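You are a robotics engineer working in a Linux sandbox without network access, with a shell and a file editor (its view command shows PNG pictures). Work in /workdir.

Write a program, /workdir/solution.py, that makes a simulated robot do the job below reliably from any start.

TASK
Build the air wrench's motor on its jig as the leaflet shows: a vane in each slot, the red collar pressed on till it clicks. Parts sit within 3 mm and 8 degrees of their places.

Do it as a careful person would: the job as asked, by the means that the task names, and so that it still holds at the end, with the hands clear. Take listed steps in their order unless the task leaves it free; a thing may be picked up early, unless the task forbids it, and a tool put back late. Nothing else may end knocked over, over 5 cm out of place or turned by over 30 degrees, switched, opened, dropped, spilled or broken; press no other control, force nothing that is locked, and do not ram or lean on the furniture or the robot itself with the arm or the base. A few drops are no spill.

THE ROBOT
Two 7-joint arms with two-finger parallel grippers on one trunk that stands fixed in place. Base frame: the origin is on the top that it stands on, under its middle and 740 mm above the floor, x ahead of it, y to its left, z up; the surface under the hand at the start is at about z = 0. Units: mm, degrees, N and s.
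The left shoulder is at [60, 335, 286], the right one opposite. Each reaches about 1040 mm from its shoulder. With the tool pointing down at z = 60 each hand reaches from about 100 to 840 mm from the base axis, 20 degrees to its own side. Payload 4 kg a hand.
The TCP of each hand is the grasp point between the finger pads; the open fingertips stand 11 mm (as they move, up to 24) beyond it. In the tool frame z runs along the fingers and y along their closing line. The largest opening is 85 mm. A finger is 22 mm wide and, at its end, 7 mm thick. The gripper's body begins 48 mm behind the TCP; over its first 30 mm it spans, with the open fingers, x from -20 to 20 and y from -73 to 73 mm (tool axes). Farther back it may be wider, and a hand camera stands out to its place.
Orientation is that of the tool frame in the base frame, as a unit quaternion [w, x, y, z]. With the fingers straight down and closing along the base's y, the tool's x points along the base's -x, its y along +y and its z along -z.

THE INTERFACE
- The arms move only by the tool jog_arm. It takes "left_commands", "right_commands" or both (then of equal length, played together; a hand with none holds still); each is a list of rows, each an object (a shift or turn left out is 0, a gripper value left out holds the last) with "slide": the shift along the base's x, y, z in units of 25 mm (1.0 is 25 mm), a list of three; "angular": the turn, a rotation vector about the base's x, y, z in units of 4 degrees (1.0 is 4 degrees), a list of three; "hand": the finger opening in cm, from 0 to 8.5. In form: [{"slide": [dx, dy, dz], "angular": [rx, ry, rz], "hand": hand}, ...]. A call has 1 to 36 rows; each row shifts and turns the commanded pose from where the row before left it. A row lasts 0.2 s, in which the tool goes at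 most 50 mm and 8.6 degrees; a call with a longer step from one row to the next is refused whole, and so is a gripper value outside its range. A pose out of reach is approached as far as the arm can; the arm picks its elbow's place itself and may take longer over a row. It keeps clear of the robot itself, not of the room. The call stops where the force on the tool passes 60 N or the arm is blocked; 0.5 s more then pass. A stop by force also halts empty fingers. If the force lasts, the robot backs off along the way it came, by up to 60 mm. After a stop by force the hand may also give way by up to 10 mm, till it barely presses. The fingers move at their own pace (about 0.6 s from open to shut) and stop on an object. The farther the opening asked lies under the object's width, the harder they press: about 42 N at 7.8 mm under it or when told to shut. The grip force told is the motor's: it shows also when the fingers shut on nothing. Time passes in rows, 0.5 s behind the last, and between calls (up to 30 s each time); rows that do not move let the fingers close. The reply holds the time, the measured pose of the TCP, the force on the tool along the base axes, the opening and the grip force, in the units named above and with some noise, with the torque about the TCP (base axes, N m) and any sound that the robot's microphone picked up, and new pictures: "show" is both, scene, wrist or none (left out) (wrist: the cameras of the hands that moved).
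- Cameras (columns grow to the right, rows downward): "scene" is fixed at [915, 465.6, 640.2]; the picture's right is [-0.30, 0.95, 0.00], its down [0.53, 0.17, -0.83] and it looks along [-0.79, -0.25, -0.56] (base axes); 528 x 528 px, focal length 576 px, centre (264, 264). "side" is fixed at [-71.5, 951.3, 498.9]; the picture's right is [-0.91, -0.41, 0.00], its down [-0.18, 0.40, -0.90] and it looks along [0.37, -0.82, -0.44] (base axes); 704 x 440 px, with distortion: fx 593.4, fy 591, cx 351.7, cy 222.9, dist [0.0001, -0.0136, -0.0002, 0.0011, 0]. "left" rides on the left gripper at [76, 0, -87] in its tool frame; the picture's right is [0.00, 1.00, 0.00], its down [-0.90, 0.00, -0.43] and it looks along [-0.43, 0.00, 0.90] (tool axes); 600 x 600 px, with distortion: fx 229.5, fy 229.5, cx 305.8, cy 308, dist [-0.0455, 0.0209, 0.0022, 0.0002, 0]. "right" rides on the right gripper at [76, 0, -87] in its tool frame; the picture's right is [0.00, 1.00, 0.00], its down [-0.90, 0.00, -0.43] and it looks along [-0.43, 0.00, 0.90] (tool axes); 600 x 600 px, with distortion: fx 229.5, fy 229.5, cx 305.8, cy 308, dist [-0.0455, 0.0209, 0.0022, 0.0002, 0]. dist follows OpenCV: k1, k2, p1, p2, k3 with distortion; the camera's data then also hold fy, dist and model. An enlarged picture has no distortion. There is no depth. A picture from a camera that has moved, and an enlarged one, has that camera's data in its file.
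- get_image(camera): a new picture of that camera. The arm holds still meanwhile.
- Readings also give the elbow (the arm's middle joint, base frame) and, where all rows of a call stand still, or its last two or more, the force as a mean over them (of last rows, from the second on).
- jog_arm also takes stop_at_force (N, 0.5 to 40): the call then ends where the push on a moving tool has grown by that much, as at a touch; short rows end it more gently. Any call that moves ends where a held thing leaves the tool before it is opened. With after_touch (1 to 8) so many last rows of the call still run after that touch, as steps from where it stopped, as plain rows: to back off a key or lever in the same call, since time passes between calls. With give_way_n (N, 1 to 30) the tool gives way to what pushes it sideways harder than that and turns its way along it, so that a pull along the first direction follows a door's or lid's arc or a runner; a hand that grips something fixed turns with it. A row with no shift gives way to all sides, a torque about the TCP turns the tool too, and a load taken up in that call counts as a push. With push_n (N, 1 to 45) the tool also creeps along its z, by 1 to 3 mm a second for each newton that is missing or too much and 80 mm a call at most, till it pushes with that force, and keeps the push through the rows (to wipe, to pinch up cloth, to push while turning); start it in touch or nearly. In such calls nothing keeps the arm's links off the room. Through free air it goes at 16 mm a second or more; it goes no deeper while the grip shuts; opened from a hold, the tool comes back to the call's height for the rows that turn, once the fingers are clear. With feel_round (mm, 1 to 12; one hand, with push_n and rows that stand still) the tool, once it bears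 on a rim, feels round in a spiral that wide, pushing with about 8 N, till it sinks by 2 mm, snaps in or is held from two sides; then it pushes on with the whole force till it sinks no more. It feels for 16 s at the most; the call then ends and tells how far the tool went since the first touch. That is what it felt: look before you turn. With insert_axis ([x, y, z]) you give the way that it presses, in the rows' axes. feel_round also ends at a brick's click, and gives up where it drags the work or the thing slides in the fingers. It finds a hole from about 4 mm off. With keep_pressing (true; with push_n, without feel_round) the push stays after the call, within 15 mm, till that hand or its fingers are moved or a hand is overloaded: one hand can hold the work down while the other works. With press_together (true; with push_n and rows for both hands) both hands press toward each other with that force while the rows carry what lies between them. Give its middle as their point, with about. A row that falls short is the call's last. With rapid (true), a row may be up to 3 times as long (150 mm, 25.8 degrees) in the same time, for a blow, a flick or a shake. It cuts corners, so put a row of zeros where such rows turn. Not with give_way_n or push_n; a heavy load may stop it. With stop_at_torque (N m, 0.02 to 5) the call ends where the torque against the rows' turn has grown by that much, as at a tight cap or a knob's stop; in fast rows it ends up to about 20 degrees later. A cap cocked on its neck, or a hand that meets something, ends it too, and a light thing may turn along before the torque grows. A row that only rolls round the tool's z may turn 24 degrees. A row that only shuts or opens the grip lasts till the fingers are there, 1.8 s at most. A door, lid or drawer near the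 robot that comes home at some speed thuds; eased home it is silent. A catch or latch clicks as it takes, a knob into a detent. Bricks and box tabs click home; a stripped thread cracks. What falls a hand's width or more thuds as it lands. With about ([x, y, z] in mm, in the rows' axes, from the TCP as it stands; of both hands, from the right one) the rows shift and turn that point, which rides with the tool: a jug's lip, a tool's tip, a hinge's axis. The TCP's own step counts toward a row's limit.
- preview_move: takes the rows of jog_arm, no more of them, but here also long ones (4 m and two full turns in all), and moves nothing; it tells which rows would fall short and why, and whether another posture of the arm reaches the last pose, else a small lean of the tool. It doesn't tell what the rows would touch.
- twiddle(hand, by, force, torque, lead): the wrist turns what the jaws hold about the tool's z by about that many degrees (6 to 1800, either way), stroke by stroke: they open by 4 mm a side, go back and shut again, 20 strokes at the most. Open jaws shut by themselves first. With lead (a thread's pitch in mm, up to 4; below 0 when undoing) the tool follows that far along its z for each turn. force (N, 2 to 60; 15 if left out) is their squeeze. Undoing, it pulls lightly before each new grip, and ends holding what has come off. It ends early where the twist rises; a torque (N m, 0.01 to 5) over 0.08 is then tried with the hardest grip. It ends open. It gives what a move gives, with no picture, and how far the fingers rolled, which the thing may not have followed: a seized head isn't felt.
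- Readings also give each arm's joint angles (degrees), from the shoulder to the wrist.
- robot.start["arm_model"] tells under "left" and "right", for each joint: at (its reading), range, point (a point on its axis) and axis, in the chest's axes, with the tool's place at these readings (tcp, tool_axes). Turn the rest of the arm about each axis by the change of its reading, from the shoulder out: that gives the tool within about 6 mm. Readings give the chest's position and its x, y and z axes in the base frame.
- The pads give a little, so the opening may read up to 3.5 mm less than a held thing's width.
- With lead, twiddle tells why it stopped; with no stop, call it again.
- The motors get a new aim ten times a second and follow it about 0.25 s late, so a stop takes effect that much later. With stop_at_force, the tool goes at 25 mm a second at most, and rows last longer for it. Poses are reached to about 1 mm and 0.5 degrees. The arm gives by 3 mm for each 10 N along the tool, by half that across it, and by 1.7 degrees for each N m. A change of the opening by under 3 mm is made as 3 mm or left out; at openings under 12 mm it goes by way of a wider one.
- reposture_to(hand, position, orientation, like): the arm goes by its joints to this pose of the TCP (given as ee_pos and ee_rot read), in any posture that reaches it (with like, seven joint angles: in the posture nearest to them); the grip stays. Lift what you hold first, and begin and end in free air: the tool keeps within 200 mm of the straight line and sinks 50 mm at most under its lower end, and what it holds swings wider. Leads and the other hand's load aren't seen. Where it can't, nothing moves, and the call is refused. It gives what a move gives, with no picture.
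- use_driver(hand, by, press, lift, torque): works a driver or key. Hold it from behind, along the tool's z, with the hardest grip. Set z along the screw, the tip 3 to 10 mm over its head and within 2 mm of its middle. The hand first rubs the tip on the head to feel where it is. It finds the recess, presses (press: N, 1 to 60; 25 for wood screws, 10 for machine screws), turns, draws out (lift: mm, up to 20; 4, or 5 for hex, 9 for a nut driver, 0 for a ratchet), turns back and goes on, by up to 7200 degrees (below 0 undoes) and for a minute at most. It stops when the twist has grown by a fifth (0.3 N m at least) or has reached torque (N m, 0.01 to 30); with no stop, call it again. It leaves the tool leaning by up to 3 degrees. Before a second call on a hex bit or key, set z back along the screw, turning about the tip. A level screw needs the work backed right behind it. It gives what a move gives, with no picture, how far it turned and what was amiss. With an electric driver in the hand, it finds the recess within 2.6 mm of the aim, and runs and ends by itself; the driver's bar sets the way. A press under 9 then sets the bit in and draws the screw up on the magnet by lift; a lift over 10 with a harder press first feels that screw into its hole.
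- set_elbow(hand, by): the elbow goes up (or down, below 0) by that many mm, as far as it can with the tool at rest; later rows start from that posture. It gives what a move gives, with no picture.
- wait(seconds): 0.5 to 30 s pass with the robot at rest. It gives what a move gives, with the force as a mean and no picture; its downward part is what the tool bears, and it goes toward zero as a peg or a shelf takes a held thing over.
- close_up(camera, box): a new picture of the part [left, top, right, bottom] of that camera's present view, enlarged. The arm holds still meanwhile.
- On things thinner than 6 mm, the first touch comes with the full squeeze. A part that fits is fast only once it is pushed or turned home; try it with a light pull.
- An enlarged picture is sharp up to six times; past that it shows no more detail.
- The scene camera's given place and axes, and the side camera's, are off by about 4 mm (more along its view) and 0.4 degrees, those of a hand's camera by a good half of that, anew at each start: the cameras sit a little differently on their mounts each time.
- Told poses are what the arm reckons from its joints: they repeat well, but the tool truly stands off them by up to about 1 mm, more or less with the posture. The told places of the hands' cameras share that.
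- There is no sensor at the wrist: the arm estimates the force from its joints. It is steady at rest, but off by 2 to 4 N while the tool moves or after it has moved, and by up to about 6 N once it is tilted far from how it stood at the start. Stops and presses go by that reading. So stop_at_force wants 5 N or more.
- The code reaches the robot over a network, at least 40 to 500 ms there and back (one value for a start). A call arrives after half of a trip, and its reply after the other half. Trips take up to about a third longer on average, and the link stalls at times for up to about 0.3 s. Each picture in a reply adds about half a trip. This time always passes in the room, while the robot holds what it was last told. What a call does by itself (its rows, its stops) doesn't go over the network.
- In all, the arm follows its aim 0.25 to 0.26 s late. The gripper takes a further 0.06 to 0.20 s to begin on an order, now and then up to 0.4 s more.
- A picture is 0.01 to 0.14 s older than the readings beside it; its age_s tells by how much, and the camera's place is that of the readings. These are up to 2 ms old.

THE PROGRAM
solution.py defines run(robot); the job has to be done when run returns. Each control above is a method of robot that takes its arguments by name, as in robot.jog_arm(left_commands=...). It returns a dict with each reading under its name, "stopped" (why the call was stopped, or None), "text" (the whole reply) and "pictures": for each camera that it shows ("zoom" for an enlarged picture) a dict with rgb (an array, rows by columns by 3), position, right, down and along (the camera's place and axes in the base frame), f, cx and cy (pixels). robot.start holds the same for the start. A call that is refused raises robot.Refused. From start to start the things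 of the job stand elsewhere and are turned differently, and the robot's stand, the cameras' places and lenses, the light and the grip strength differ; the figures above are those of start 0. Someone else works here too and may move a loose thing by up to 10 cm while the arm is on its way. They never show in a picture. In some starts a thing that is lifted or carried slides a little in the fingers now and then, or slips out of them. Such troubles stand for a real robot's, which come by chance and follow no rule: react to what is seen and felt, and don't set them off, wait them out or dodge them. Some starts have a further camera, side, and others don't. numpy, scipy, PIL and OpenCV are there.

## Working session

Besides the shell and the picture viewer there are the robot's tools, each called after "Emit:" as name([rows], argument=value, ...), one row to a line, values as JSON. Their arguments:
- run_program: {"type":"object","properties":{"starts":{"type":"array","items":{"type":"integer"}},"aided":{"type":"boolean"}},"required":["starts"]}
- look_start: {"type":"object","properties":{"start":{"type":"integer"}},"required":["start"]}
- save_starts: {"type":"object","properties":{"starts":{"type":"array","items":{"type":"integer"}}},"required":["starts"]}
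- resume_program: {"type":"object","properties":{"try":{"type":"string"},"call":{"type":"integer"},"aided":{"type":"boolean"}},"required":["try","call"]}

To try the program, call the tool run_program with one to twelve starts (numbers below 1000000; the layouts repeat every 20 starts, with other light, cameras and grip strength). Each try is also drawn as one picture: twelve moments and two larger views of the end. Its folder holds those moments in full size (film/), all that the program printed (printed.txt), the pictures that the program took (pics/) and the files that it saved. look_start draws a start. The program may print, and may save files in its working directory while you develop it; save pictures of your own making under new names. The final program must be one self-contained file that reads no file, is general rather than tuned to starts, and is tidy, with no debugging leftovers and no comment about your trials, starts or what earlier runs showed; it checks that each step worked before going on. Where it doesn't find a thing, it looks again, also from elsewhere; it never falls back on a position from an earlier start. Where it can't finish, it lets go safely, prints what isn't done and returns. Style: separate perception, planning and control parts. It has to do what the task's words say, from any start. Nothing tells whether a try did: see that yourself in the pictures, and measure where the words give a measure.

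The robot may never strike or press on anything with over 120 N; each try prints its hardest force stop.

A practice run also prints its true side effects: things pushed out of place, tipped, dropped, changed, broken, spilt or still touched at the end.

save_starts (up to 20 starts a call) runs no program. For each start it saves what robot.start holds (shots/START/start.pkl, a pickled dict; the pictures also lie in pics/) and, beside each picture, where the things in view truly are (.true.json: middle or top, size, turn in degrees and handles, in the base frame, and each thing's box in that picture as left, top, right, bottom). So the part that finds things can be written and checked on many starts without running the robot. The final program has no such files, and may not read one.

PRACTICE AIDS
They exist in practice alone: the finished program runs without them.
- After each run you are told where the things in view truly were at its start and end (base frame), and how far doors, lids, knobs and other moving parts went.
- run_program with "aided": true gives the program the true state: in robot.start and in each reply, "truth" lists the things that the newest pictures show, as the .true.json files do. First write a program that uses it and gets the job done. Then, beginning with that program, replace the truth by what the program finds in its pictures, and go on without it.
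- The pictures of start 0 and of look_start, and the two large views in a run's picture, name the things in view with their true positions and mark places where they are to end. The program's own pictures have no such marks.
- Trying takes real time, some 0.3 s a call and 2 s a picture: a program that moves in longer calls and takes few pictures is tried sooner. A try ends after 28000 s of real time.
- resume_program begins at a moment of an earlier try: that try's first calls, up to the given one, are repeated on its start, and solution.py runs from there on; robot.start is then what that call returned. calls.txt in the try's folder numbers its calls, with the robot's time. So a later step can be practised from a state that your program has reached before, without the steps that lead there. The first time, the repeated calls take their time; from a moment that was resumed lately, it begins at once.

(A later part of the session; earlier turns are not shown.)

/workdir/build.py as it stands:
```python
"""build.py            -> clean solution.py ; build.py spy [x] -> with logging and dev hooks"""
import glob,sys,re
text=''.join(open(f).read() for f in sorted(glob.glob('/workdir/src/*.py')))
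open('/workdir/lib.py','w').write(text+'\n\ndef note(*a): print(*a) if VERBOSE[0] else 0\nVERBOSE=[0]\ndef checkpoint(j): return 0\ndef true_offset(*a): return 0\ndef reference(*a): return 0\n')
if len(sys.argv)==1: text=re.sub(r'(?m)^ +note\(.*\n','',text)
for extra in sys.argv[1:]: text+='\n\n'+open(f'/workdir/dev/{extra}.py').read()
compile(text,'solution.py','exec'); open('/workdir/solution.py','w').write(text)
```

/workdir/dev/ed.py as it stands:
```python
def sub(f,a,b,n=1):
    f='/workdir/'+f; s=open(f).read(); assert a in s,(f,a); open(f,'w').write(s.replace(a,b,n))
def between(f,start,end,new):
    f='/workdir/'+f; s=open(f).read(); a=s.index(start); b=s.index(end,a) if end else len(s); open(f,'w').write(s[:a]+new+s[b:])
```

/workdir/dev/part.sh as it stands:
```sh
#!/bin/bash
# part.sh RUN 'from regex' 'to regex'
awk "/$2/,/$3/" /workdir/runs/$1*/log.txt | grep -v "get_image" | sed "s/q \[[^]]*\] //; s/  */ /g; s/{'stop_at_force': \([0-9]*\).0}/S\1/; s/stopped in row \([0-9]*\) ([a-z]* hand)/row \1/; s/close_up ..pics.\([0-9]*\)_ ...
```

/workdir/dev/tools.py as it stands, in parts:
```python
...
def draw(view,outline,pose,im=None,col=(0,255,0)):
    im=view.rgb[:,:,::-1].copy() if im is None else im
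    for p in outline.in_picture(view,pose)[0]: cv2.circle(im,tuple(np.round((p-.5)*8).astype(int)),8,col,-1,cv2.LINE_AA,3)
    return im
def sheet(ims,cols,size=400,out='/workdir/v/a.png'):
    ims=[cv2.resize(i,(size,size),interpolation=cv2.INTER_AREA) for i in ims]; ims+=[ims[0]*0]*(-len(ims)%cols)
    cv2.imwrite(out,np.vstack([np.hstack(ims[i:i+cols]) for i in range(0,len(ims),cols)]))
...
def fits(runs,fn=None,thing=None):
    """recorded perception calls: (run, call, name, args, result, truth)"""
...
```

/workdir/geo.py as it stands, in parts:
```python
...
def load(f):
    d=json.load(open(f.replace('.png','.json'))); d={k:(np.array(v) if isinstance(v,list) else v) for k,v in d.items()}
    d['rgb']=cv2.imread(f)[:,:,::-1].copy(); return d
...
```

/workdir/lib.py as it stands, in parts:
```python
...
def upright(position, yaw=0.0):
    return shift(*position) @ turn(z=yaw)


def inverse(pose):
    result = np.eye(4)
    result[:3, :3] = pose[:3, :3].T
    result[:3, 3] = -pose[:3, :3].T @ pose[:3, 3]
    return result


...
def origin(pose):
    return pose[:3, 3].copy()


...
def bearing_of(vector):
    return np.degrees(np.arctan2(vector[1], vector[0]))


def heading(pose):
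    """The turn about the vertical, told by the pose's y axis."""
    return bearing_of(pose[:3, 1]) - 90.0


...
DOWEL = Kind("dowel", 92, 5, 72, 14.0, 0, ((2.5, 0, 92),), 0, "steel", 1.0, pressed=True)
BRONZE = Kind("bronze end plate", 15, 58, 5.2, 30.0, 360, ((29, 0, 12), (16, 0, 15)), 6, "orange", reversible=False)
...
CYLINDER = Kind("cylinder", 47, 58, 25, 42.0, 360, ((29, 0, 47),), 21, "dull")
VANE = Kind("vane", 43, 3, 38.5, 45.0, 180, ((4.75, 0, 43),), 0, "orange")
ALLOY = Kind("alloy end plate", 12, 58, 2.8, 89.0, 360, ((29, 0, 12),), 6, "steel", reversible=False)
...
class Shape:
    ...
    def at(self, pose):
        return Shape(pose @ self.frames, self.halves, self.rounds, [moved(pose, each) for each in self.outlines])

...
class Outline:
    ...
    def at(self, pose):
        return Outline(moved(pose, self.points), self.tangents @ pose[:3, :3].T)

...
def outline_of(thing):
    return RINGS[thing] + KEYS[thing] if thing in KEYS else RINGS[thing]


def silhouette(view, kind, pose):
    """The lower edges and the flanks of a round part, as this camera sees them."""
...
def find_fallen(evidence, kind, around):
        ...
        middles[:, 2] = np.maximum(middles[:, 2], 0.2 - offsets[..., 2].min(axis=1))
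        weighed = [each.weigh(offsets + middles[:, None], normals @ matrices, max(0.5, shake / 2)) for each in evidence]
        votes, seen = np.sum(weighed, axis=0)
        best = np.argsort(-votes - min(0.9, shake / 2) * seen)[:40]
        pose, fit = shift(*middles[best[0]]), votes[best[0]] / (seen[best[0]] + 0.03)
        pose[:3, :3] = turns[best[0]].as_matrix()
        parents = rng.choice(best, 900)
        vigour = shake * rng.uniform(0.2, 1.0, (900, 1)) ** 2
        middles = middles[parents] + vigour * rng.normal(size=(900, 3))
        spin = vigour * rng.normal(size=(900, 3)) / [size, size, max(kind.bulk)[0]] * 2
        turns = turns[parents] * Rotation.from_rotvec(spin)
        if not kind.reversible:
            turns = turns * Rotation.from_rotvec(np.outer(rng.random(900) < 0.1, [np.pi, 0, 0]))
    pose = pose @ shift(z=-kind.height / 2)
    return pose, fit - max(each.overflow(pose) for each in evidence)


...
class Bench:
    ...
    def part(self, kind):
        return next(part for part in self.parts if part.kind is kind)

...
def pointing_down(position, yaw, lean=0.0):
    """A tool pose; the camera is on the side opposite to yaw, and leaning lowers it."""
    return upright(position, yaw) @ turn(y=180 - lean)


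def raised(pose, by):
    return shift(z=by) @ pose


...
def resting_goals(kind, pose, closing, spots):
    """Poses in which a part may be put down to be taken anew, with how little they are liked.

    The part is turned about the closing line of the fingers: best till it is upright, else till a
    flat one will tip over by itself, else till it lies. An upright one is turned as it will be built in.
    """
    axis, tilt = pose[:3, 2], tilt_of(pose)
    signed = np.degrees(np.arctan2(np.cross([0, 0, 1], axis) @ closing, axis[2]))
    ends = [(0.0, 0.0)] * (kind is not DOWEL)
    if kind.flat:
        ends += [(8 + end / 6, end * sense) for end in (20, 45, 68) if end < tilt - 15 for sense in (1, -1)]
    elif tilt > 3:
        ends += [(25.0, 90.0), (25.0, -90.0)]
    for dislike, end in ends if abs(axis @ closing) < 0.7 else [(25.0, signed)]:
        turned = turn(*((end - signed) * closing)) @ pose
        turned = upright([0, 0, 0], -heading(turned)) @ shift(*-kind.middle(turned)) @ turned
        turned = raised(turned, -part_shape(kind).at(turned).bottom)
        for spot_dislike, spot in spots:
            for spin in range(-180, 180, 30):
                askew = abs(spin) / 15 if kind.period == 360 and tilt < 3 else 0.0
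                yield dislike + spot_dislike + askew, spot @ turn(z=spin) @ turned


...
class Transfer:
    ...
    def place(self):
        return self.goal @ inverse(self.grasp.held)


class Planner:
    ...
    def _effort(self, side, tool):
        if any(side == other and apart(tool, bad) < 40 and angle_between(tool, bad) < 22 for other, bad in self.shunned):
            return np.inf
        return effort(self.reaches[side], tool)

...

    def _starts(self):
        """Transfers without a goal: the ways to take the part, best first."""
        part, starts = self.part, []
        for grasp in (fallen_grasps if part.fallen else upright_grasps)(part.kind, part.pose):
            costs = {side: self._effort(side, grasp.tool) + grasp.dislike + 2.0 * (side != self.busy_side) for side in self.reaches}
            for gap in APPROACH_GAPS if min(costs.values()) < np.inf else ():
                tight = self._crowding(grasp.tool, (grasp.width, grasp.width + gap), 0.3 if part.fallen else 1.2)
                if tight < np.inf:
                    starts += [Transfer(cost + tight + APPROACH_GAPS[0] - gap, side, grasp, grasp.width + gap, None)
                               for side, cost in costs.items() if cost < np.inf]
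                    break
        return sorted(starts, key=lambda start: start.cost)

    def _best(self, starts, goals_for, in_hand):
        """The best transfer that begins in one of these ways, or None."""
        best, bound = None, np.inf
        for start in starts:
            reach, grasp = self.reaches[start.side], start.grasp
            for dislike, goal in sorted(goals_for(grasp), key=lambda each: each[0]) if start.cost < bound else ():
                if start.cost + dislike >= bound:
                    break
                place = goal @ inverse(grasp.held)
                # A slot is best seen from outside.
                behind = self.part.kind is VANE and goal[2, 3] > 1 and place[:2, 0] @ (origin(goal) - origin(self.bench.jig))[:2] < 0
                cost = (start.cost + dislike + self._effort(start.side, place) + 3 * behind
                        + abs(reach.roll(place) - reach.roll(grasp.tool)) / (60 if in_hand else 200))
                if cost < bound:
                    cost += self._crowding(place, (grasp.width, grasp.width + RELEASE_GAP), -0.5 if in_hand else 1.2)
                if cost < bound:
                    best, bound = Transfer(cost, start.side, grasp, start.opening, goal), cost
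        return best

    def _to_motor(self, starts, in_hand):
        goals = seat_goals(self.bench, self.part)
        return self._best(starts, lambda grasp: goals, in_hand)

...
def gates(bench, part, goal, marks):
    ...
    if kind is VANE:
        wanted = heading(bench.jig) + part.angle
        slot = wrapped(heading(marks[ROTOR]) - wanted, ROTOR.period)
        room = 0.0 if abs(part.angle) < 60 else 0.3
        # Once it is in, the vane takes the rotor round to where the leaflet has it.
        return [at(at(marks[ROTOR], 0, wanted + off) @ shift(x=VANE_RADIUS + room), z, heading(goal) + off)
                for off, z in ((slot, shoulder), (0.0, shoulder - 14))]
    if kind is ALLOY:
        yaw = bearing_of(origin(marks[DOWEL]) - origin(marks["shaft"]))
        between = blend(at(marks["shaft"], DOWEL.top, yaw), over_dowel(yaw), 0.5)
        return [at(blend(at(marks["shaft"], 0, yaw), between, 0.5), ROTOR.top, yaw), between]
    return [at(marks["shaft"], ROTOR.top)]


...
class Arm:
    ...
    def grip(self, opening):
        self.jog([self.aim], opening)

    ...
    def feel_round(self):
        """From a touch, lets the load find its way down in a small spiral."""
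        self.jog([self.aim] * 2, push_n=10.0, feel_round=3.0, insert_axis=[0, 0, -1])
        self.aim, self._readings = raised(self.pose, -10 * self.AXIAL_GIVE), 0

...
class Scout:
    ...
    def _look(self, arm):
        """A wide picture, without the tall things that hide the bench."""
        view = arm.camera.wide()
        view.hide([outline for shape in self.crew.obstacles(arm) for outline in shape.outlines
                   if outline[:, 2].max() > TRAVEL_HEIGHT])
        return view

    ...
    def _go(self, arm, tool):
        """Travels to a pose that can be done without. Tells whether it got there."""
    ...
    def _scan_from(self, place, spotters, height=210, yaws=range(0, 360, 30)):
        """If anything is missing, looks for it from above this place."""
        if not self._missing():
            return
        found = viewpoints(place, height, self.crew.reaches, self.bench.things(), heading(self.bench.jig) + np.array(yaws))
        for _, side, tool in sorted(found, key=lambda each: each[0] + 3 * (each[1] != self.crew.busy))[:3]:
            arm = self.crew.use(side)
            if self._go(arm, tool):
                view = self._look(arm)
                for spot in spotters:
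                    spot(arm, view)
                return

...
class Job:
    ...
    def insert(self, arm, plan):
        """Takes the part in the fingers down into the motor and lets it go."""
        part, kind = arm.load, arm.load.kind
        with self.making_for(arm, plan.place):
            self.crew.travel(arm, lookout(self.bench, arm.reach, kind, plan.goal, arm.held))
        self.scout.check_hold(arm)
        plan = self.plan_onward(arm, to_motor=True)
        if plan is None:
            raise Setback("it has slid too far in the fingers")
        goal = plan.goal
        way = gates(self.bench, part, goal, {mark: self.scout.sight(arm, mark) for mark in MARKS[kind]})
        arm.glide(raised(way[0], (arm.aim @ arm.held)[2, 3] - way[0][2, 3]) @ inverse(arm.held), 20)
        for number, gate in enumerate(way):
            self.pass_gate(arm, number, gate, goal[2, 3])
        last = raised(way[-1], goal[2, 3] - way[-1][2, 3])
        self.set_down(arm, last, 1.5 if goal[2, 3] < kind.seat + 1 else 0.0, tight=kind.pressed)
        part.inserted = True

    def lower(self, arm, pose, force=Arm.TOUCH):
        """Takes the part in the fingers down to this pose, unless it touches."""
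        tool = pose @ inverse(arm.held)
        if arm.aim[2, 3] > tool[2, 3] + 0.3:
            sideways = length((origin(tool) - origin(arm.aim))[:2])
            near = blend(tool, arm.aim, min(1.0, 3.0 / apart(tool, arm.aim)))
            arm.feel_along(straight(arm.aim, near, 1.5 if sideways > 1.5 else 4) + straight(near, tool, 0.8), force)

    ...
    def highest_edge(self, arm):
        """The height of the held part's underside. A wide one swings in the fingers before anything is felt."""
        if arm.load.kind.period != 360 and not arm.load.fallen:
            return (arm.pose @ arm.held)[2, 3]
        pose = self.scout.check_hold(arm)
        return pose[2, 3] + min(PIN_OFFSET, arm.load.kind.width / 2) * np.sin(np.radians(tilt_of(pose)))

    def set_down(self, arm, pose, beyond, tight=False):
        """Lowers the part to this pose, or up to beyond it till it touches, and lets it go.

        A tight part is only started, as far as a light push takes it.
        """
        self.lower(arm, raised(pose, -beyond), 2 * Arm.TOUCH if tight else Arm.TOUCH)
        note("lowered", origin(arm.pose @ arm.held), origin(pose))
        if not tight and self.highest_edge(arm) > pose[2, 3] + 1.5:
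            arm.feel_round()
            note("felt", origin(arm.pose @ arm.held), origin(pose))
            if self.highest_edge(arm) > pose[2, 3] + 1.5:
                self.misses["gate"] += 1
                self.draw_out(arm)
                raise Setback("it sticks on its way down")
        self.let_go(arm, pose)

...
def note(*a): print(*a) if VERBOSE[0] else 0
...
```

```bash
cd /workdir && for r in 035_start5 035_start6 035_start9 025_start0 025_start1; do for p in bearing collar; do echo "-- $r $p"; dev/part.sh $r "== $p" '^seat' | awk '/^hold/,/^seat/' | grep -v " pic \|^mark" | sed 's/ t[0-9.]* [lr] n[0-9]*//; s/ g [0-9.]* w [0-9.]*//; s/\[[-0-9.]*, [-0-9.]*, \([-0-9.]*\)\]/\1/g; s/#[0-9]* //; s/row [0-9]*: //; s/moved.*true/true/; s/ tilt.*//' | tr '\n' '|' | cut -c1-620; echo; done; done
```

```text
-- 035_start5 bearing
hold [-0.07 -0.21 27.47] true (-0.3, 0)| 149.4 F -0.7 | S7 142.6 F 0.3 | S7 138.3 F 4.3 | S14 134.8 F 0.8 TOUCH |lowered [246.14 8.28 107.34] [245.57 8.45 99.4 ]| 3.7 134.5 F 0.3 | 151.6 F -0.2 | 1.55 151.8 F -0.5 | 148.5 F 0.3 | S7 141.7 F 2.3 TOUCH |touch 16.12| 141.6 F 5.8 | 141.2 F 12.2 | 140.9 F 16.8 | 140.8 F 21.2 | 140.2 F 24.2 | 139.4 F 26.5 | 137.2 F 28.5 | 135.4 F 28.6 | 132.4 F 28.5 | 130.4 F 27.8 | 128.5 F 27.6 | 126.2 F 28.1 | 125.5 F 33.2 | 125.4 F 37.7 | 125.4 F 42.1 | 143.3 F -1.5 |pressed -0.18 False| 153.1 F -0.4 |seat [-0.2 0.47 0. ] [0. 0. 0.] fit 0.98 colours 0.86|

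-- 035_start5 collar
hold [-0.08 -0.1 27.8 ] true (0.5, 0)| 150.0 F -0.2 | S7 143.3 F 0.6 | S7 136.5 F -0.4 | S14 130.9 F 6.1 |lowered [245.81 8.95 103.1 ] [245.5 9.13 101. ]| 3.1 130.8 F -1.1 | 151.7 F -0.9 | 1.55 152.1 F -0.7 | 148.5 F -0.7 | S7 135.7 F 0.7 TOUCH |touch 1.12| 135.6 F 4.4 | 135.3 F 11.3 | 135.2 F 15.4 | 134.4 F 17.8 ['heard: snap']| 137.1 F -1.4 |pressed -0.18 True| 153.0 F -1.4 |seat [-0.07 -0.13 0. ] [0. 0. 0.] fit 0.95 colours 0.96|

-- 035_start6 bearing
hold [ 0.29 0.06 27.61] true (-0.5, 0)| 149.2 F 0.2 | S7 142.7 F 1.0 | S7 138.0 F 5.3 | S14 136.0 F -2.6 TOUCH |lowered [244.66 10.2 108.39] [244.29 9.93 99.4 ]| 3.7 137.1 F -0.4 | 152.8 F 0.6 | 1.55 152.8 F -0.7 | 149.2 F 0.0 | S7 141.2 F 2.1 TOUCH |touch 15.62| 141.2 F 5.9 | 140.9 F 12.7 | 140.9 F 16.6 | 140.8 F 21.2 | 139.0 F 23.0 | 137.8 F 23.9 | 135.4 F 25.6 | 133.2 F 25.6 | 131.2 F 26.4 | 128.6 F 26.5 | 126.5 F 25.7 | 125.4 F 29.2 | 125.4 F 34.0 | 125.4 F 40.4 | 141.8 F -0.5 |pressed -0.18 False| 152.8 F 0.4 |seat [0.13 0.85 0. ] [0. 0. 0.] fit 0.99 colours 0.88|

-- 035_start6 collar
hold [ 0.09 -0.39 26.37] true (0.9, 0)| 148.9 F -0.9 | S7 141.3 F 1.3 | S7 135.3 F 1.0 | S14 129.4 F 11.5 |lowered [244.49 9.81 103.04] [244.91 10.48 101. ]| 3.1 129.5 F 0.3 | 151.8 F -2.0 | 1.55 152.5 F -0.1 | 148.9 F 1.5 | S7 135.7 F 2.5 TOUCH |touch 1.12| 135.5 F 5.8 | 135.4 F 12.6 | 135.3 F 16.8 | 135.3 F 20.8 | 135.2 F 25.1 | 134.0 F 30.2 ['heard: snap']| 136.9 F -0.7 |pressed -0.58 True| 152.9 F -3.9 |seat [-0.09 0.3 0. ] [0. 0. 0.] fit 0.92 colours 0.97|

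-- 035_start9 bearing
hold [-1.87 -0.47 28.06] true (-0.8, 0)| 149.8 F 2.0 | S7 143.2 F 2.0 | S7 138.1 F 7.2 | S14 137.4 F 1.6 TOUCH |lowered [244.37 10.39 109.34] [244.24 10.5 99.4 ]| 3.7 138.4 F 1.4 | 151.7 F -0.1 | 1.55 152.7 F 2.0 | 148.9 F 2.4 | S7 142.9 F 0.9 TOUCH |touch 17.32| 142.8 F 4.7 | 142.8 F 10.9 | 142.6 F 14.3 | 140.8 F 17.1 | 140.4 F 22.3 | 139.0 F 25.2 | 138.3 F 27.3 | 135.2 F 24.5 | 132.4 F 26.4 | 130.2 F 25.0 | 128.0 F 25.8 | 126.2 F 24.5 | 125.0 F 27.7 | 125.0 F 34.4 | 124.9 F 39.3 | 143.7 F -0.5 |pressed -0.68 False| 152.4 F 0.6 |seat [0.12 0.8 0. ] [0. 0. 0.] fit 0.98 colours 0.88|

-- 035_start9 collar
hold [ 0.3 -0.13 27.94] true (-0.3, 0)| 149.9 F 2.9 | S7 143.1 F 2.0 | S7 136.6 F 3.4 | S14 130.1 F 9.9 |lowered [245.23 10.73 102.16] [244.72 11.16 101. ]| 3.1 130.1 F 3.0 | 152.1 F 1.3 | 1.55 153.0 F 1.8 | 148.9 F 1.0 | S7 135.7 F 2.8 TOUCH |touch 1.12| 135.6 F 6.2 | 135.4 F 13.2 | 135.2 F 17.1 | 134.0 F 20.0 ['heard: snap']| 136.5 F 1.7 |pressed -0.58 True| 151.9 F 0.0 |seat [-0.47 0.78 0. ] [0. 0. 0.] fit 0.99 colours 0.97|

-- 025_start0 bearing
hold [ 6.76 -0.33 28.58] true (-1.2, 0)| 150.8 F -1.7 w 27.6 | S7 144.5 F -0.9 w 27.6 | S7 139.2 F 2.7 w 27.6 | S14 138.3 F 13.6 w 27.2 |lowered [294.17 260.06 108.97] [293.51 259.9 99.4 ]| 3.7 138.0 F -0.9 w 37.2 | 152.3 F -3.7 w 37.2 | 1.55 151.6 F -1.5 w 15.2 | 148.8 F -1.2 w 15.2 | S7 142.8 F -0.9 w 15.2 TOUCH |touch 17.22| 142.8 F 1.0 w 15.2 | 142.7 F 4.7 w 15.2 | 142.3 F 7.1 w 15.2 | 142.0 F 9.4 w 15.2 | 141.6 F 12.9 w 15.2 | 141.6 F 15.2 w 15.2 | 141.6 F 18.0 w 15.2 | 141.5 F 21.6 w 15.2 | 140.4 F 22.0 w 15.2 | 139.5 F 25.2 w 15.2 | 139.0 F 27.2 w 15.6 | 136.2 F 26.6 w 15.2 | 134.4 F 26.2 w 15.6 | 132.1 F 

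-- 025_start0 collar
hold [ 0.23 -0.32 27.08] true (0.2, 0)| 149.9 F -1.0 w 22.0 | S7 142.4 F -0.2 w 22.0 | S7 135.3 F 0.1 w 22.0 | S14 130.4 F 3.6 w 22.0 |lowered [293.87 260.58 103.32] [293.56 259.68 101. ]| 3.1 130.3 F -1.1 w 31.6 | 151.9 F -3.3 w 31.6 | 1.55 152.5 F -3.2 w 15.6 | 148.9 F -2.0 w 15.6 | S7 136.1 F 0.3 w 15.6 TOUCH |touch 1.52| 136.0 F 2.9 w 15.6 | 135.9 F 6.0 w 15.6 | 135.8 F 8.5 w 15.6 | 135.7 F 10.8 w 15.6 | 135.6 F 14.6 w 15.6 | 135.4 F 16.8 w 15.6 | 135.3 F 19.4 w 15.6 | 134.4 F 21.6 w 16.0 ['heard: snap']| 136.6 F -3.0 w 15.6 |pressed -0.18 True| 152.2 F -1.0 w 15.6 |seat [-0.04 -0.39 0. ] [0. 0. 0.] fit 0.98 

-- 025_start1 bearing
hold [ 0.07 0.57 27.32] true (-0.5, 0)| 149.6 F 1.1 w 27.6 | S7 142.4 F 1.9 w 27.6 | S7 138.0 F 7.0 w 27.6 | S14 133.1 F 18.3 w 27.2 |lowered [295.97 159.67 105.78] [295.29 160.33 99.4 ]| 3.7 133.0 F 2.2 w 37.2 | 151.8 F 0.3 w 37.2 | 1.55 152.4 F 0.8 w 15.2 | 148.4 F 1.1 w 15.2 | S7 139.5 F 2.0 w 15.2 TOUCH |touch 13.92| 139.4 F 6.7 w 15.2 | 139.2 F 13.9 w 15.2 | 138.8 F 18.2 w 15.2 | 137.0 F 18.7 w 15.2 | 135.3 F 19.2 w 15.2 | 133.1 F 18.6 w 15.2 | 130.3 F 18.3 w 15.2 | 128.3 F 19.6 w 15.6 | 126.1 F 20.1 w 15.6 | 125.4 F 25.2 w 15.6 | 125.4 F 30.8 w 16.0 | 125.3 F 38.7 w 16.0 | 140.7 F 0.2 w 15.2 |pressed -0.28 

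-- 025_start1 collar
hold [ 6.05 -0. 27.6 ] true (0.7, 0)| 150.3 F 1.3 w 21.3 | S7 143.8 F 1.5 w 21.3 | S7 136.3 F 1.8 w 21.3 | S14 130.8 F 8.6 w 21.3 |lowered [295.55 160.41 102.57] [294.64 160.69 101. ]| 3.1 130.9 F 0.0 w 31.2 | 153.1 F 0.0 w 31.2 | 1.55 152.5 F -0.2 w 15.2 | 148.7 F 0.5 w 15.2 | S7 136.0 F 2.0 w 15.2 TOUCH |touch 1.42| 135.8 F 6.3 w 15.2 | 135.5 F 13.1 w 15.2 | 134.7 F 16.6 w 15.6 ['heard: snap']| 136.8 F 0.6 w 15.2 |pressed 0.12 True| 152.5 F -0.2 w 15.2 |seat [0.1 0.48 0. ] [0. 0. 0.] fit 0.96 colours 0.97|
```

```bash
cd /workdir && dev/part.sh 035_start7 '== vane -150' 'xxx' | grep -v "^hunches ..$" | sed 's/ F \[[^]]*\]//' | head -48 | cut -c1-200
```

```text
== vane -150 @305 cpu 16 dow(24,1,60 y-30 t1) bro(-0,-0,38 y0 t0) rot(-0,-0,73 y0 t0) cyl(-0,1,66 y1 t0) van(10,6,67 y-61 t0) van(10,-5,67 y-120 t0) van(-0,12,67 y1 t0) van(0,-12,67 y179 t0) van(-10,6
plan right 7.7 lean 0 0 width 3 17.0 goal [284.94 154.47 51.8 ] 0
 #307 t449.3 r n9 1.7 [248.9, -101.8, 152.4] g 0.1 w 16.8 
 #308 t450.5 r n2 [248.4, -102.5, 89.4] g 0.1 w 16.8 
 #310 pic 350
confirm [ 249.93 -109.53 8. ] 89.78 was [ 249.25 -109.89 8. ] 89.81 fit 1.0 colours 0.98
 #311 t452.6 r n4 [250.1, -101.8, 81.3] g 0.0 w 16.8 
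 #312 t454.2 r n5 S7 [249.4, -101.6, 70.5] g 0.1 w 16.8 
 #313 t455.5 r n1 0.0 [249.4, -101.5, 70.6] g 33.8 w 2.9 
ref None
 #314 t457.0 r n4 [250.5, -101.4, 90.9] g 34.3 w 2.9 
 #316 t458.7 r n18 [261.3, -75.4, 102.4] g 31.2 w 0.0 row 4: the held thing left the tool; the commanded pose is now the measured one 
SETBACK it slipped out of the fingers
 #317 t459.8 r n1 1.2 [261.2, -75.8, 102.4] g 0.1 w 12.0 
== vane -150 @317 cpu 16 dow(24,1,60 y-30 t1) bro(-0,-0,38 y0 t0) rot(-0,-0,73 y0 t0) cyl(-0,1,66 y1 t0) van(10,6,67 y-61 t0) van(10,-5,67 y-120 t0) van(-0,12,67 y1 t0) van(0,-12,67 y179 t0) van(-10,6
 #319 t462.5 r n9 [248.1, -109.5, 210.3] g 0.1 w 12.0 
suspects [('vane', [247.0, -113.0, 20.0])]
 #322 t467.8 r n16 [271.6, -155.4, 152.9] g 0.1 w 12.0 
 #323 t468.6 r n1 [271.3, -155.6, 150.1] g 0.0 w 12.0 
 #324 pic 364
 #326 t471.7 r n8 [244.4, 33.0, 152.0] g 0.0 w 12.0 
 #327 t472.6 r n1 [244.1, 33.1, 149.7] g 0.0 w 12.0 
 #328 pic 368
 #330 t479.7 r n29 [198.0, -112.9, 152.2] g 0.1 w 12.0 
 #331 t481.2 set_elbow 19.05 [198.1, -112.9, 152.4] 
 #332 t482.1 r n1 [197.7, -112.7, 150.4] g 0.0 w 12.0 
 #333 pic 374
inspect vane [ 247.01 -113.24 20. ] -> [ 251.24 -107.72 40.67] axis [0.1 0.16 0.98] y [-0.5 -0.84 0.19] fit 0.32 true ([-1.2, -2.3, -10.7], 1)
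 #335 t489.2 r n17 [248.8, -108.5, 209.5] g 0.0 w 12.0 
suspects [('vane', [247.0, -115.0, 20.0])]
 #338 t492.0 r n3 [148.7, -105.6, 209.6] g 0.1 w 12.0 
suspects [('vane', [254.0, -114.0, 20.0])]
 #341 t496.1 r n7 [378.2, -94.5, 210.3] g 0.1 w 12.0 
suspects []
 #344 t502.1 r n16 [164.3, -209.3, 209.7] g 0.0 w 12.0 
suspects [('vane', [257.0, -98.0, 20.0])]
 #347 t508.7 r n23 [164.9, 51.5, 209.6] g 0.0 w 12.0 
suspects [('vane', [281.0, 166.0, 90.0])]
 #350 t511.9 r n6 [351.5, 37.3, 152.8] g 0.0 w 12.0 
 #351 t512.7 r n1 [351.9, 37.0, 150.1] g 0.1 w 12.0 
 #352 pic 394
 #354 t515.9 r n8 [281.3, 215.4, 152.3] g 0.1 w 12.0 
 #355 t517.3 set_elbow 17.6 [281.6, 215.0, 152.9] 
 #356 t518.2 r n1 [282.0, 215.2, 150.5] g 0.0 w 12.0 
 #357 pic 399
 #359 t521.4 r n9 [172.7, 27.5, 153.2] g 0.1 w 12.0 
 #360 t522.2 r n1 [172.7, 27.8, 149.9] g 0.1 w 12.0 
 #361 pic 403
```

```bash
cd /workdir && dev/part.sh 035_start8 '== bronze' 'xxx' | head -48
```

```text
== bronze end plate 0.0 @101 cpu 7 dow(23,0,60 y-30 t0)
plan left 21.5 lean 30 30 width 58 72.0 goal [294.99 259.99 30. ] 0
 #103 t159.2 l n16 7.2 [70.4, 478.0, 153.7] F [-0.3, -0.1, -0.2] g 0.0 w 72.9 
 #104 t160.7 l n4 [71.8, 478.4, 47.7] F [-1.7, -0.6, -0.6] g 0.0 w 72.9 
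 #106 pic 127
confirm [ 71.23 474.57 0. ] 16.41 was [ 71.35 474.45 0. ] 15.52 fit 0.62 colours 1.0
 #107 t163.0 l n4 [71.0, 478.5, 39.8] F [-0.5, -0.5, 0.8] g 0.1 w 72.9 
 #108 t165.0 l n6 S7 [71.4, 478.8, 27.4] F [-0.9, -0.6, 0.3] g 0.0 w 72.9 
 #109 t166.8 l n1 0.0 [71.5, 478.8, 27.6] F [-1.0, -0.2, 0.5] g 33.5 w 58.1 
ref None
 #110 t168.4 l n4 [71.3, 478.7, 47.6] F [-0.8, -2.0, -5.4] g 33.3 w 58.1 
 #112 t175.0 l n26 [279.5, 204.6, 142.8] F [0.5, 0.2, -4.5] g 34.0 w 58.1 
 #113 pic 135
hold [10.09 -0.28 25.62] moved [ 0.06 -0.28 -0.43] [0.43 0.33 0.37] fit 0.86 true ([-0.7, 0.0, 0.4], 0) tilt 0.58
 #114 pic 136
mark jig [-0.27 -0.34 0. ] 0.09 fit 0.84
 #115 pic 137
mark dowel [-0.83 0.09 0. ] 0.0 fit 1.0
 #116 t178.3 l n6 [295.4, 264.5, 142.7] F [-0.8, 0.7, -2.2] g 34.2 w 58.1 
 #117 t180.3 l n6 S7 [295.3, 264.3, 135.6] F [-0.6, 0.5, -2.1] g 33.2 w 58.1 
 #118 t182.1 l n5 S7 [295.8, 264.5, 129.9] F [-0.8, -1.7, 2.5] g 33.4 w 57.8 
 #119 pic 142
hold [12.36 0.22 23.66] moved [ 2.26 0.5 -1.96] [ 0.01 14.33 1.52] fit 0.8 true ([-1.1, 0.2, 1.2], 14) tilt 14.64
 #120 t185.2 l n7 [297.6, 271.1, 130.9] F [-2.1, -0.5, -2.2] g 33.5 w 57.8 
 #121 t186.7 l n4 [297.6, 270.5, 147.7] F [-1.4, 0.4, -5.1] g 34.2 w 57.8 
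SETBACK it didn't go in
== bronze end plate 0.0 @121 cpu 8 dow(23,1,60 y-30 t1) bro(1,2,130 y0 t1)
 #122 t192.7 l n31 S7 [297.8, 269.4, 57.9] F [-2.4, -1.3, -2.1] g 32.7 w 57.8 row 25: TOUCH 
 #123 t193.9 l n1 6.7 [297.6, 271.0, 58.7] F [-0.1, 0.1, 1.1] g 0.2 w 67.3 
 #124 t196.7 l n10 [297.4, 271.0, 151.5] F [-0.2, -1.8, 0.3] g 0.0 w 67.3 
 #126 t200.6 l n14 [92.0, 694.5, 220.2] F [1.2, 0.2, 0.0] g 0.0 w 67.3 
```

```bash
cd /workdir && cat dev/fallen_test.py; cat > /tmp/a.py <<'E'
import sys; sys.path.insert(0,'dev')
from tools import *
ims=[]
for run,n,name,args,res,tr in fits('035_start7','find_fallen'):
    for e in args[0]:
        ims.append(e.view.rgb[:,:,::-1].copy())
    for e in args[0]:
        ims.append(cv2.applyColorMap(np.uint8((e.votes+1)*127),cv2.COLORMAP_JET))
    break
for run,n,name,args,res,tr in fits('035_start8'):
    if n in (106,113):
        view=args[0]
        if name=='measure': ims.append(draw(view,outline_of(BRONZE),res[0]))
        else: pose=args[2]@res[0]; ims.append(draw(view,outline_of(BRONZE)+silhouette(view,BRONZE,pose),pose))
        print(n,[ (t['centre'],t['yaw']) for t in tr if 'bronze' in t['name']], heading(res[0] if name=='measure' else pose))
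ims.append(cv2.imread('runs/035_start8/pics/142_zoom.png'))
sheet(ims,3,450)
E
python3 /tmp/a.py
```

```text
import sys; sys.path.insert(0,'/workdir/dev')
from tools import *
ims=[]
for run,n,name,args,res,tr in fits(sys.argv[1],'find_fallen',sys.argv[2] if len(sys.argv)>2 else None):
    ev,kind,around=args; t0=time.time()
    pose,fit=find_fallen(*args); p=settled(kind,pose,[e.view for e in ev],[])
    T=[t for t in tr or [] if kind.name.split()[0] in t['name'] and not (kind is ROTOR and 'bearing' in t['name'])]
    t=min(T,key=lambda t:length(t['centre']-kind.middle(p))) if T else None
    print(run,n,kind.name,'fit %.2f (was %.2f)'%(fit,res[1]),'raw tilt %.1f'%tilt_of(pose),'mid',kind.middle(p),'tilt %.1f dir %.1f'%(tilt_of(p),bearing_of(p[:3,2])),'ylevel %.2f'%p[2,1],'| true',t and (t['centre'],t['tilt'],t['yaw']),'%.1fs'%(time.time()-t0))
    for e in (ev+ev)[:3]:
        im=e.view.rgb[:,:,::-1].copy()
        for o in part_shape(kind).at(p).outlines: cv2.polylines(im,[cv2.convexHull(np.int32(e.view.project(o)*8))],True,(0,255,0) if fit>.4 else (0,0,255),1,cv2.LINE_AA,3)
        ims.append(im)
sheet(ims[-36:],6 if len(ims)<19 else 9,330 if len(ims)<19 else 220)
106 [([71.0, 474.0, 8.0], -74.0)] 16.41380390765552
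113 [([278.0, 200.0, 123.0], -91.0)] -0.8359260617038302
```

View /workdir/v/a.png

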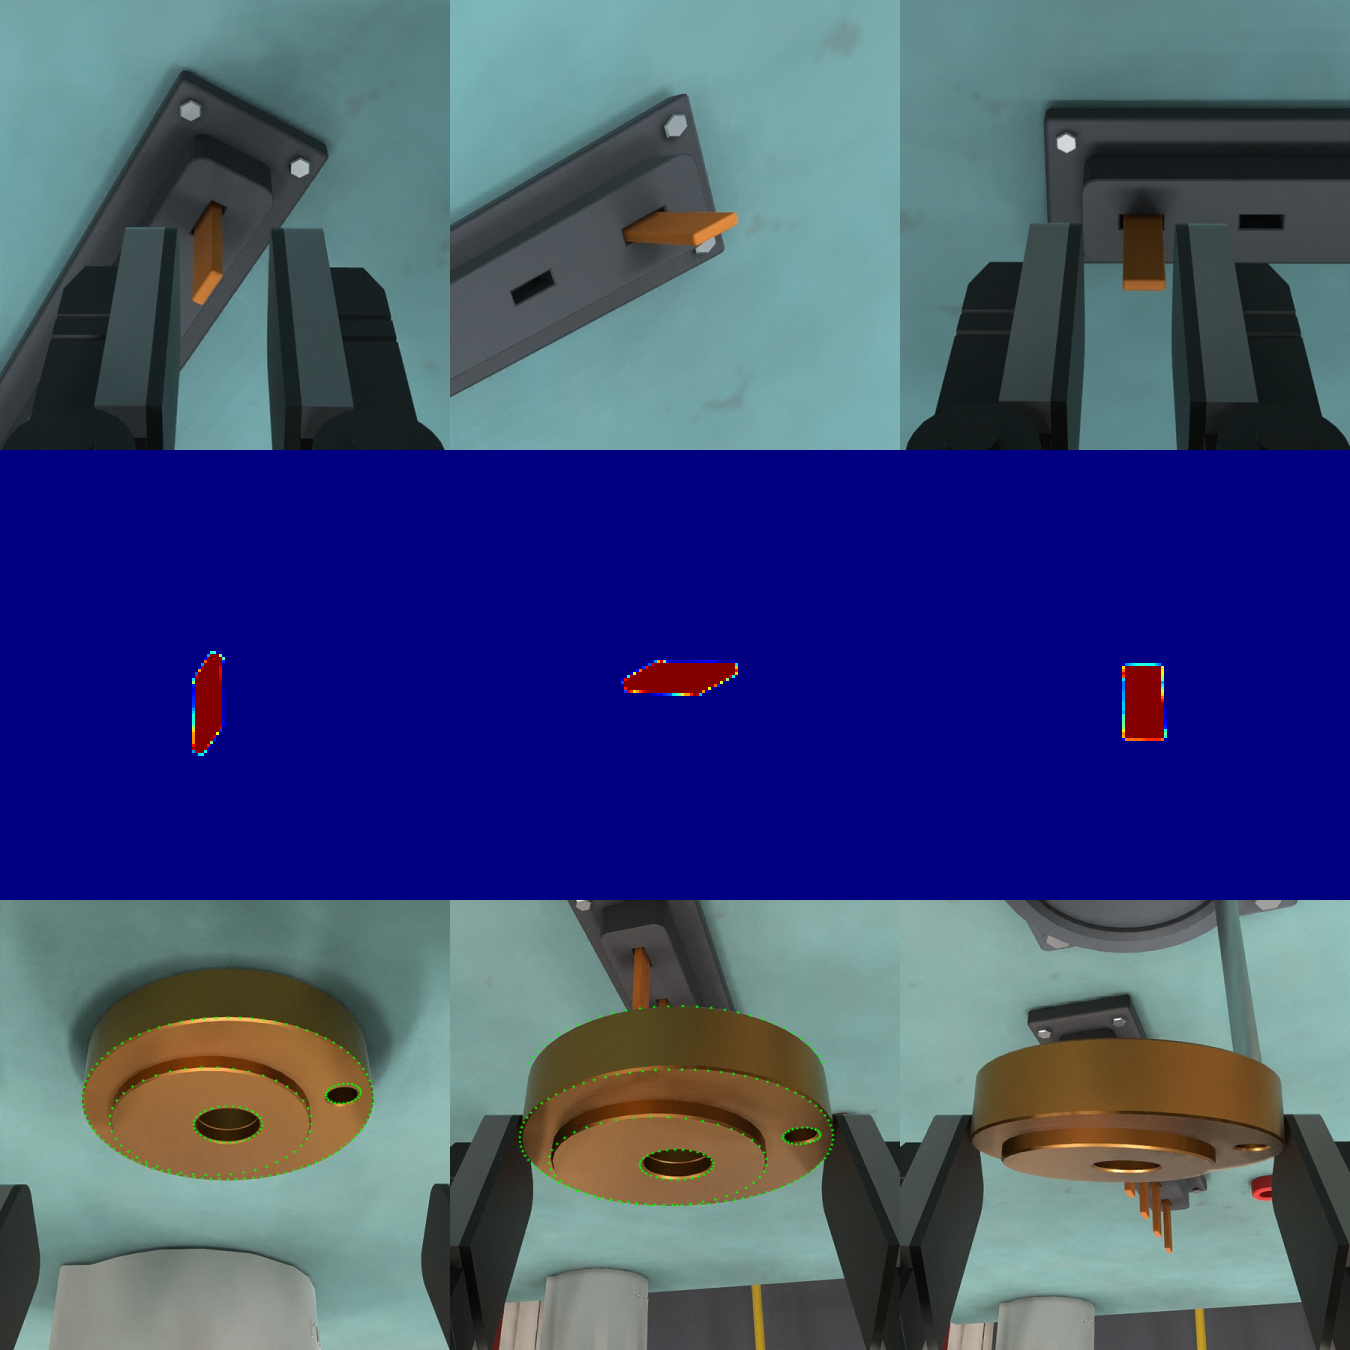

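```bash
cd /workdir && cat > /tmp/e.py <<'E'
import sys; sys.path.insert(0,'dev')
from ed import *
f='src/24_fallen.py'
sub(f,'''        middles = middles[parents] + vigour * rng.normal(size=(900, 3))
''','''        lengthwise = kind.height / 6 * rng.normal(size=(900, 1)) * (rng.random((900, 1)) < 0.15)    # an end may be hidden
        middles = middles[parents] + vigour * rng.normal(size=(900, 3)) + lengthwise * matrices[parents, 2]
''')
f='src/42_job.py'
sub(f,'''    def lower(self, arm, pose, force=Arm.TOUCH):
        """Takes the part in the fingers down to this pose, unless it touches."""
        tool = pose @ inverse(arm.held)
''','''    def lower(self, arm, pose):
        """Takes the part in the fingers down to this pose, unless it touches; a push fit, as far as a light push takes it."""
        tool, force = pose @ inverse(arm.held), Arm.TOUCH * (1 + arm.load.kind.pressed)
''')
between(f,'    def set_down(','            arm.feel_round()','''    def set_down(self, arm, pose, beyond):
        """Lowers the part to this pose, or up to beyond it till it touches, and lets it go."""
        self.lower(arm, raised(pose, -beyond))
        note("lowered", origin(arm.pose @ arm.held), origin(pose))
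        if not arm.load.kind.pressed and self.highest_edge(arm) > pose[2, 3] + 1.5:
''')
sub(f,", tight=kind.pressed)",")")
f='src/31_plans.py'
sub(f,'''ROTOR.top, yaw), between]''','''ROTOR.top, yaw), between, at(marks["shaft"], ALLOY.seat + 2)]''')
sub(f,'''        yaw = bearing_of(origin(marks[DOWEL])''','''        # Once it is on, the plate sets the dowel upright.
        yaw = bearing_of(origin(marks[DOWEL])''')
sub(f,'''for end in (20, 45, 68) if end < tilt - 15 for sense in (1, -1)]
    elif tilt > 3:
        ends += [(25.0, 90.0), (25.0, -90.0)]
''','''for end in (20, 45, 68) if end < max(tilt - 15, 50) for sense in (1, -1)]
    elif tilt > 3:
        ends += [(25.0, 90.0), (25.0, -90.0)]
    elif kind is CYLINDER:
        ends += [(12.0, 15.0), (12.0, -15.0)]
''')
sub(f,'''                # A slot is best seen from outside.
                behind = self.part.kind is VANE and goal[2, 3] > 1 and place[:2, 0] @ (origin(goal) - origin(self.bench.jig))[:2] < 0
                cost = (start.cost + dislike + self._effort(start.side, place) + 3 * behind
''','''                cost = (start.cost + dislike + self._effort(start.side, place) + (self._blindness(place, goal) if sighted else 0)
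''')
sub(f,'''    def _starts(self):''','''    def _blindness(self, tool, goal):
        """How badly the camera sees what the part has to meet: best from high up, and a slot from outside."""
        kind, lowered = self.part.kind, max(0.0, -np.degrees(np.arcsin(tool[2, 0])))
        behind = kind is VANE and tool[:2, 0] @ (origin(goal) - origin(self.bench.jig))[:2] < 0
        return np.inf if lowered > 18 and kind is not DOWEL else lowered / 4 + 3 * behind

    def _starts(self):''')
sub(f,"def _best(self, starts, goals_for, in_hand):","def _best(self, starts, goals_for, in_hand, sighted=False):")
sub(f,"lambda grasp: goals, in_hand)","lambda grasp: goals, in_hand, sighted=True)")
f='src/41_scout.py'
sub(f,'''            if self._go(arm, tool):
                view = self._look(arm)
''','''            if self._go(arm, tool):
                if arm.opening < 80:
                    arm.grip(85)
                view = self._look(arm)
''')
E
python3 /tmp/e.py && python3 build.py spy && python3 -c "
from lib import *
print(pointing_down([0,0,0],0,30).round(2))" && python3 dev/fallen_test.py '03[45]' | cut -c1-200; cat dev/plan_test.py
```

```text
[[-0.87  0.    0.5   0.  ]
 [ 0.    1.    0.    0.  ]
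 [-0.5   0.   -0.87  0.  ]
 [ 0.    0.    0.    1.  ]]
import sys; sys.path.insert(0,'/workdir/dev')
from tools import *
N={DOWEL:'long dowel',BRONZE:'bronze end plate',ROTOR:'slotted rotor',CYLINDER:'motor cylinder',ALLOY:'alloy end plate',BEARING:'rotor bearing',COLLAR:'snap collar'}
reaches={'left':Reach([60,330,286]),'right':Reach([60,-330,286])}
def bench_of(s):
    T,jig=truth(s); b=Bench([r.shoulder for r in reaches.values()])
    L=T['leaflet']
    b.fixtures=dict(jig=jig,leaflet=upright([*L['centre'][:2],0],L['yaw']+90)@shift(-96.5))
    b.enter('rack',jig@shift(-45,-195)); b.enter('stand',jig@shift(70,180))
    for p in b.parts:
        if p.kind not in (VANE,DOWEL):
            t=T[N[p.kind]]; p.pose=upright([*t['centre'][:2],0],t['yaw']+90)
            if t['tilt']>45: p.pose=upright([*t['centre'][:2],16.5],t['yaw'])@turn(y=90)@shift(z=-40)
    return b
def text(b,p,t):
    if t is None: return 'NONE'
    body=hand_shape(t.grasp.width)+part_shape(p.kind).at(t.grasp.held); r=reaches[t.side]
    ok=route(r,raised(t.grasp.tool,20),r.roll(t.grasp.tool),raised(t.place,14),body,b.things(p),True)
    return f"{t.side[0]}{t.cost:.0f}"+(f"/l{180-tilt_of(t.grasp.tool):.0f},{180-tilt_of(t.place):.0f}" if tilt_of(t.grasp.tool)<179 else '')+('B' if t.goal[2,3]<13 or tilt_of(t.goal)>3 else '')+(f"t{tilt_of(t.goal):.0f}" if tilt_of(t.goal)>3 else '')+('^' if t.goal[2,3]>70 and p.kind is VANE else '')+('e' if t.grasp.width==p.kind.height else '')+('' if ok else '/NOROUTE')
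if __name__=='__main__':
  mode=sys.argv[1]
  for s in map(int,sys.argv[2:]):
    b=bench_of(s); side=None; out=[]; t0=time.time(); rng=np.random.default_rng(s)
    for p in b.parts:
        if mode=='plain':
            t=Planner(b,p,reaches,side,[]).from_bench(); out.append(p.kind.name[:4]+':'+text(b,p,t)); side=t.side if t else side
        elif p.kind.name.startswith(mode) and p.angle in (0,30):
            home=p.pose
            for k in range(10):
                while True:
                    at=origin(blend(home,b.jig,rng.random()))+rng.normal(size=3)*25
                    pose=upright([*at[:2],0],rng.uniform(0,360))@turn(y=180 if p.kind.flat and k%2 else 90)@turn(z=90*(p.kind is VANE and k%3>0))@shift(z=-p.kind.height/2)
                    p.pose=raised(pose,-part_shape(p.kind).at(pose).bottom)
                    if part_shape(p.kind).at(p.pose).gaps(b.things(p)).min()>0: break
                t=Planner(b,p,reaches,side,[]).from_bench(); out.append(text(b,p,t)+(f'(gap{part_shape(p.kind).at(p.pose).gaps(b.things(p)).min():.0f})' if t is None else ''))
        p.pose=b.seat(p); p.built=True
    print(s,' '.join(out),f'{time.time()-t0:.0f}s',flush=True)Traceback (most recent call last):
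  File "/workdir/dev/fallen_test.py", line 6, in <module>
    pose,fit=find_fallen(*args); p=settled(kind,pose,[e.view for e in ev],[])
                                   ~~~~~~~^^^^^^^^^^^^^^^^^^^^^^^^^^^^^^^^^^^
  File "/workdir/lib.py", line 986, in settled
    tops = [0.0] + [outline[:, 2].max() for solid, gap in zip(solids, part_shape(kind).at(pose).gaps(solids))
                                                                      ~~~~~~~~~~~~~~~~~~~~~~~~~~~~~~^^^^^^^^
  File "/workdir/lib.py", line 199, in gaps
    gaps = self.distances(np.array([thing.ball[0] for thing in things])) - [thing.ball[1] for thing in things]
           ~~~~~~~~~~~~~~^^^^^^^^^^^^^^^^^^^^^^^^^^^^^^^^^^^^^^^^^^^^^^^
  File "/workdir/lib.py", line 171, in distances
    local = abs((points[None] - self.frames[:, None, :3, 3]) @ self.frames[:, :3, :3])
                 ~~~~~~~~~~~~~^~~~~~~~~~~~~~~~~~~~~~~~~~~~~
ValueError: operands could not be broadcast together with shapes (1,0) (1,1,3) 
```

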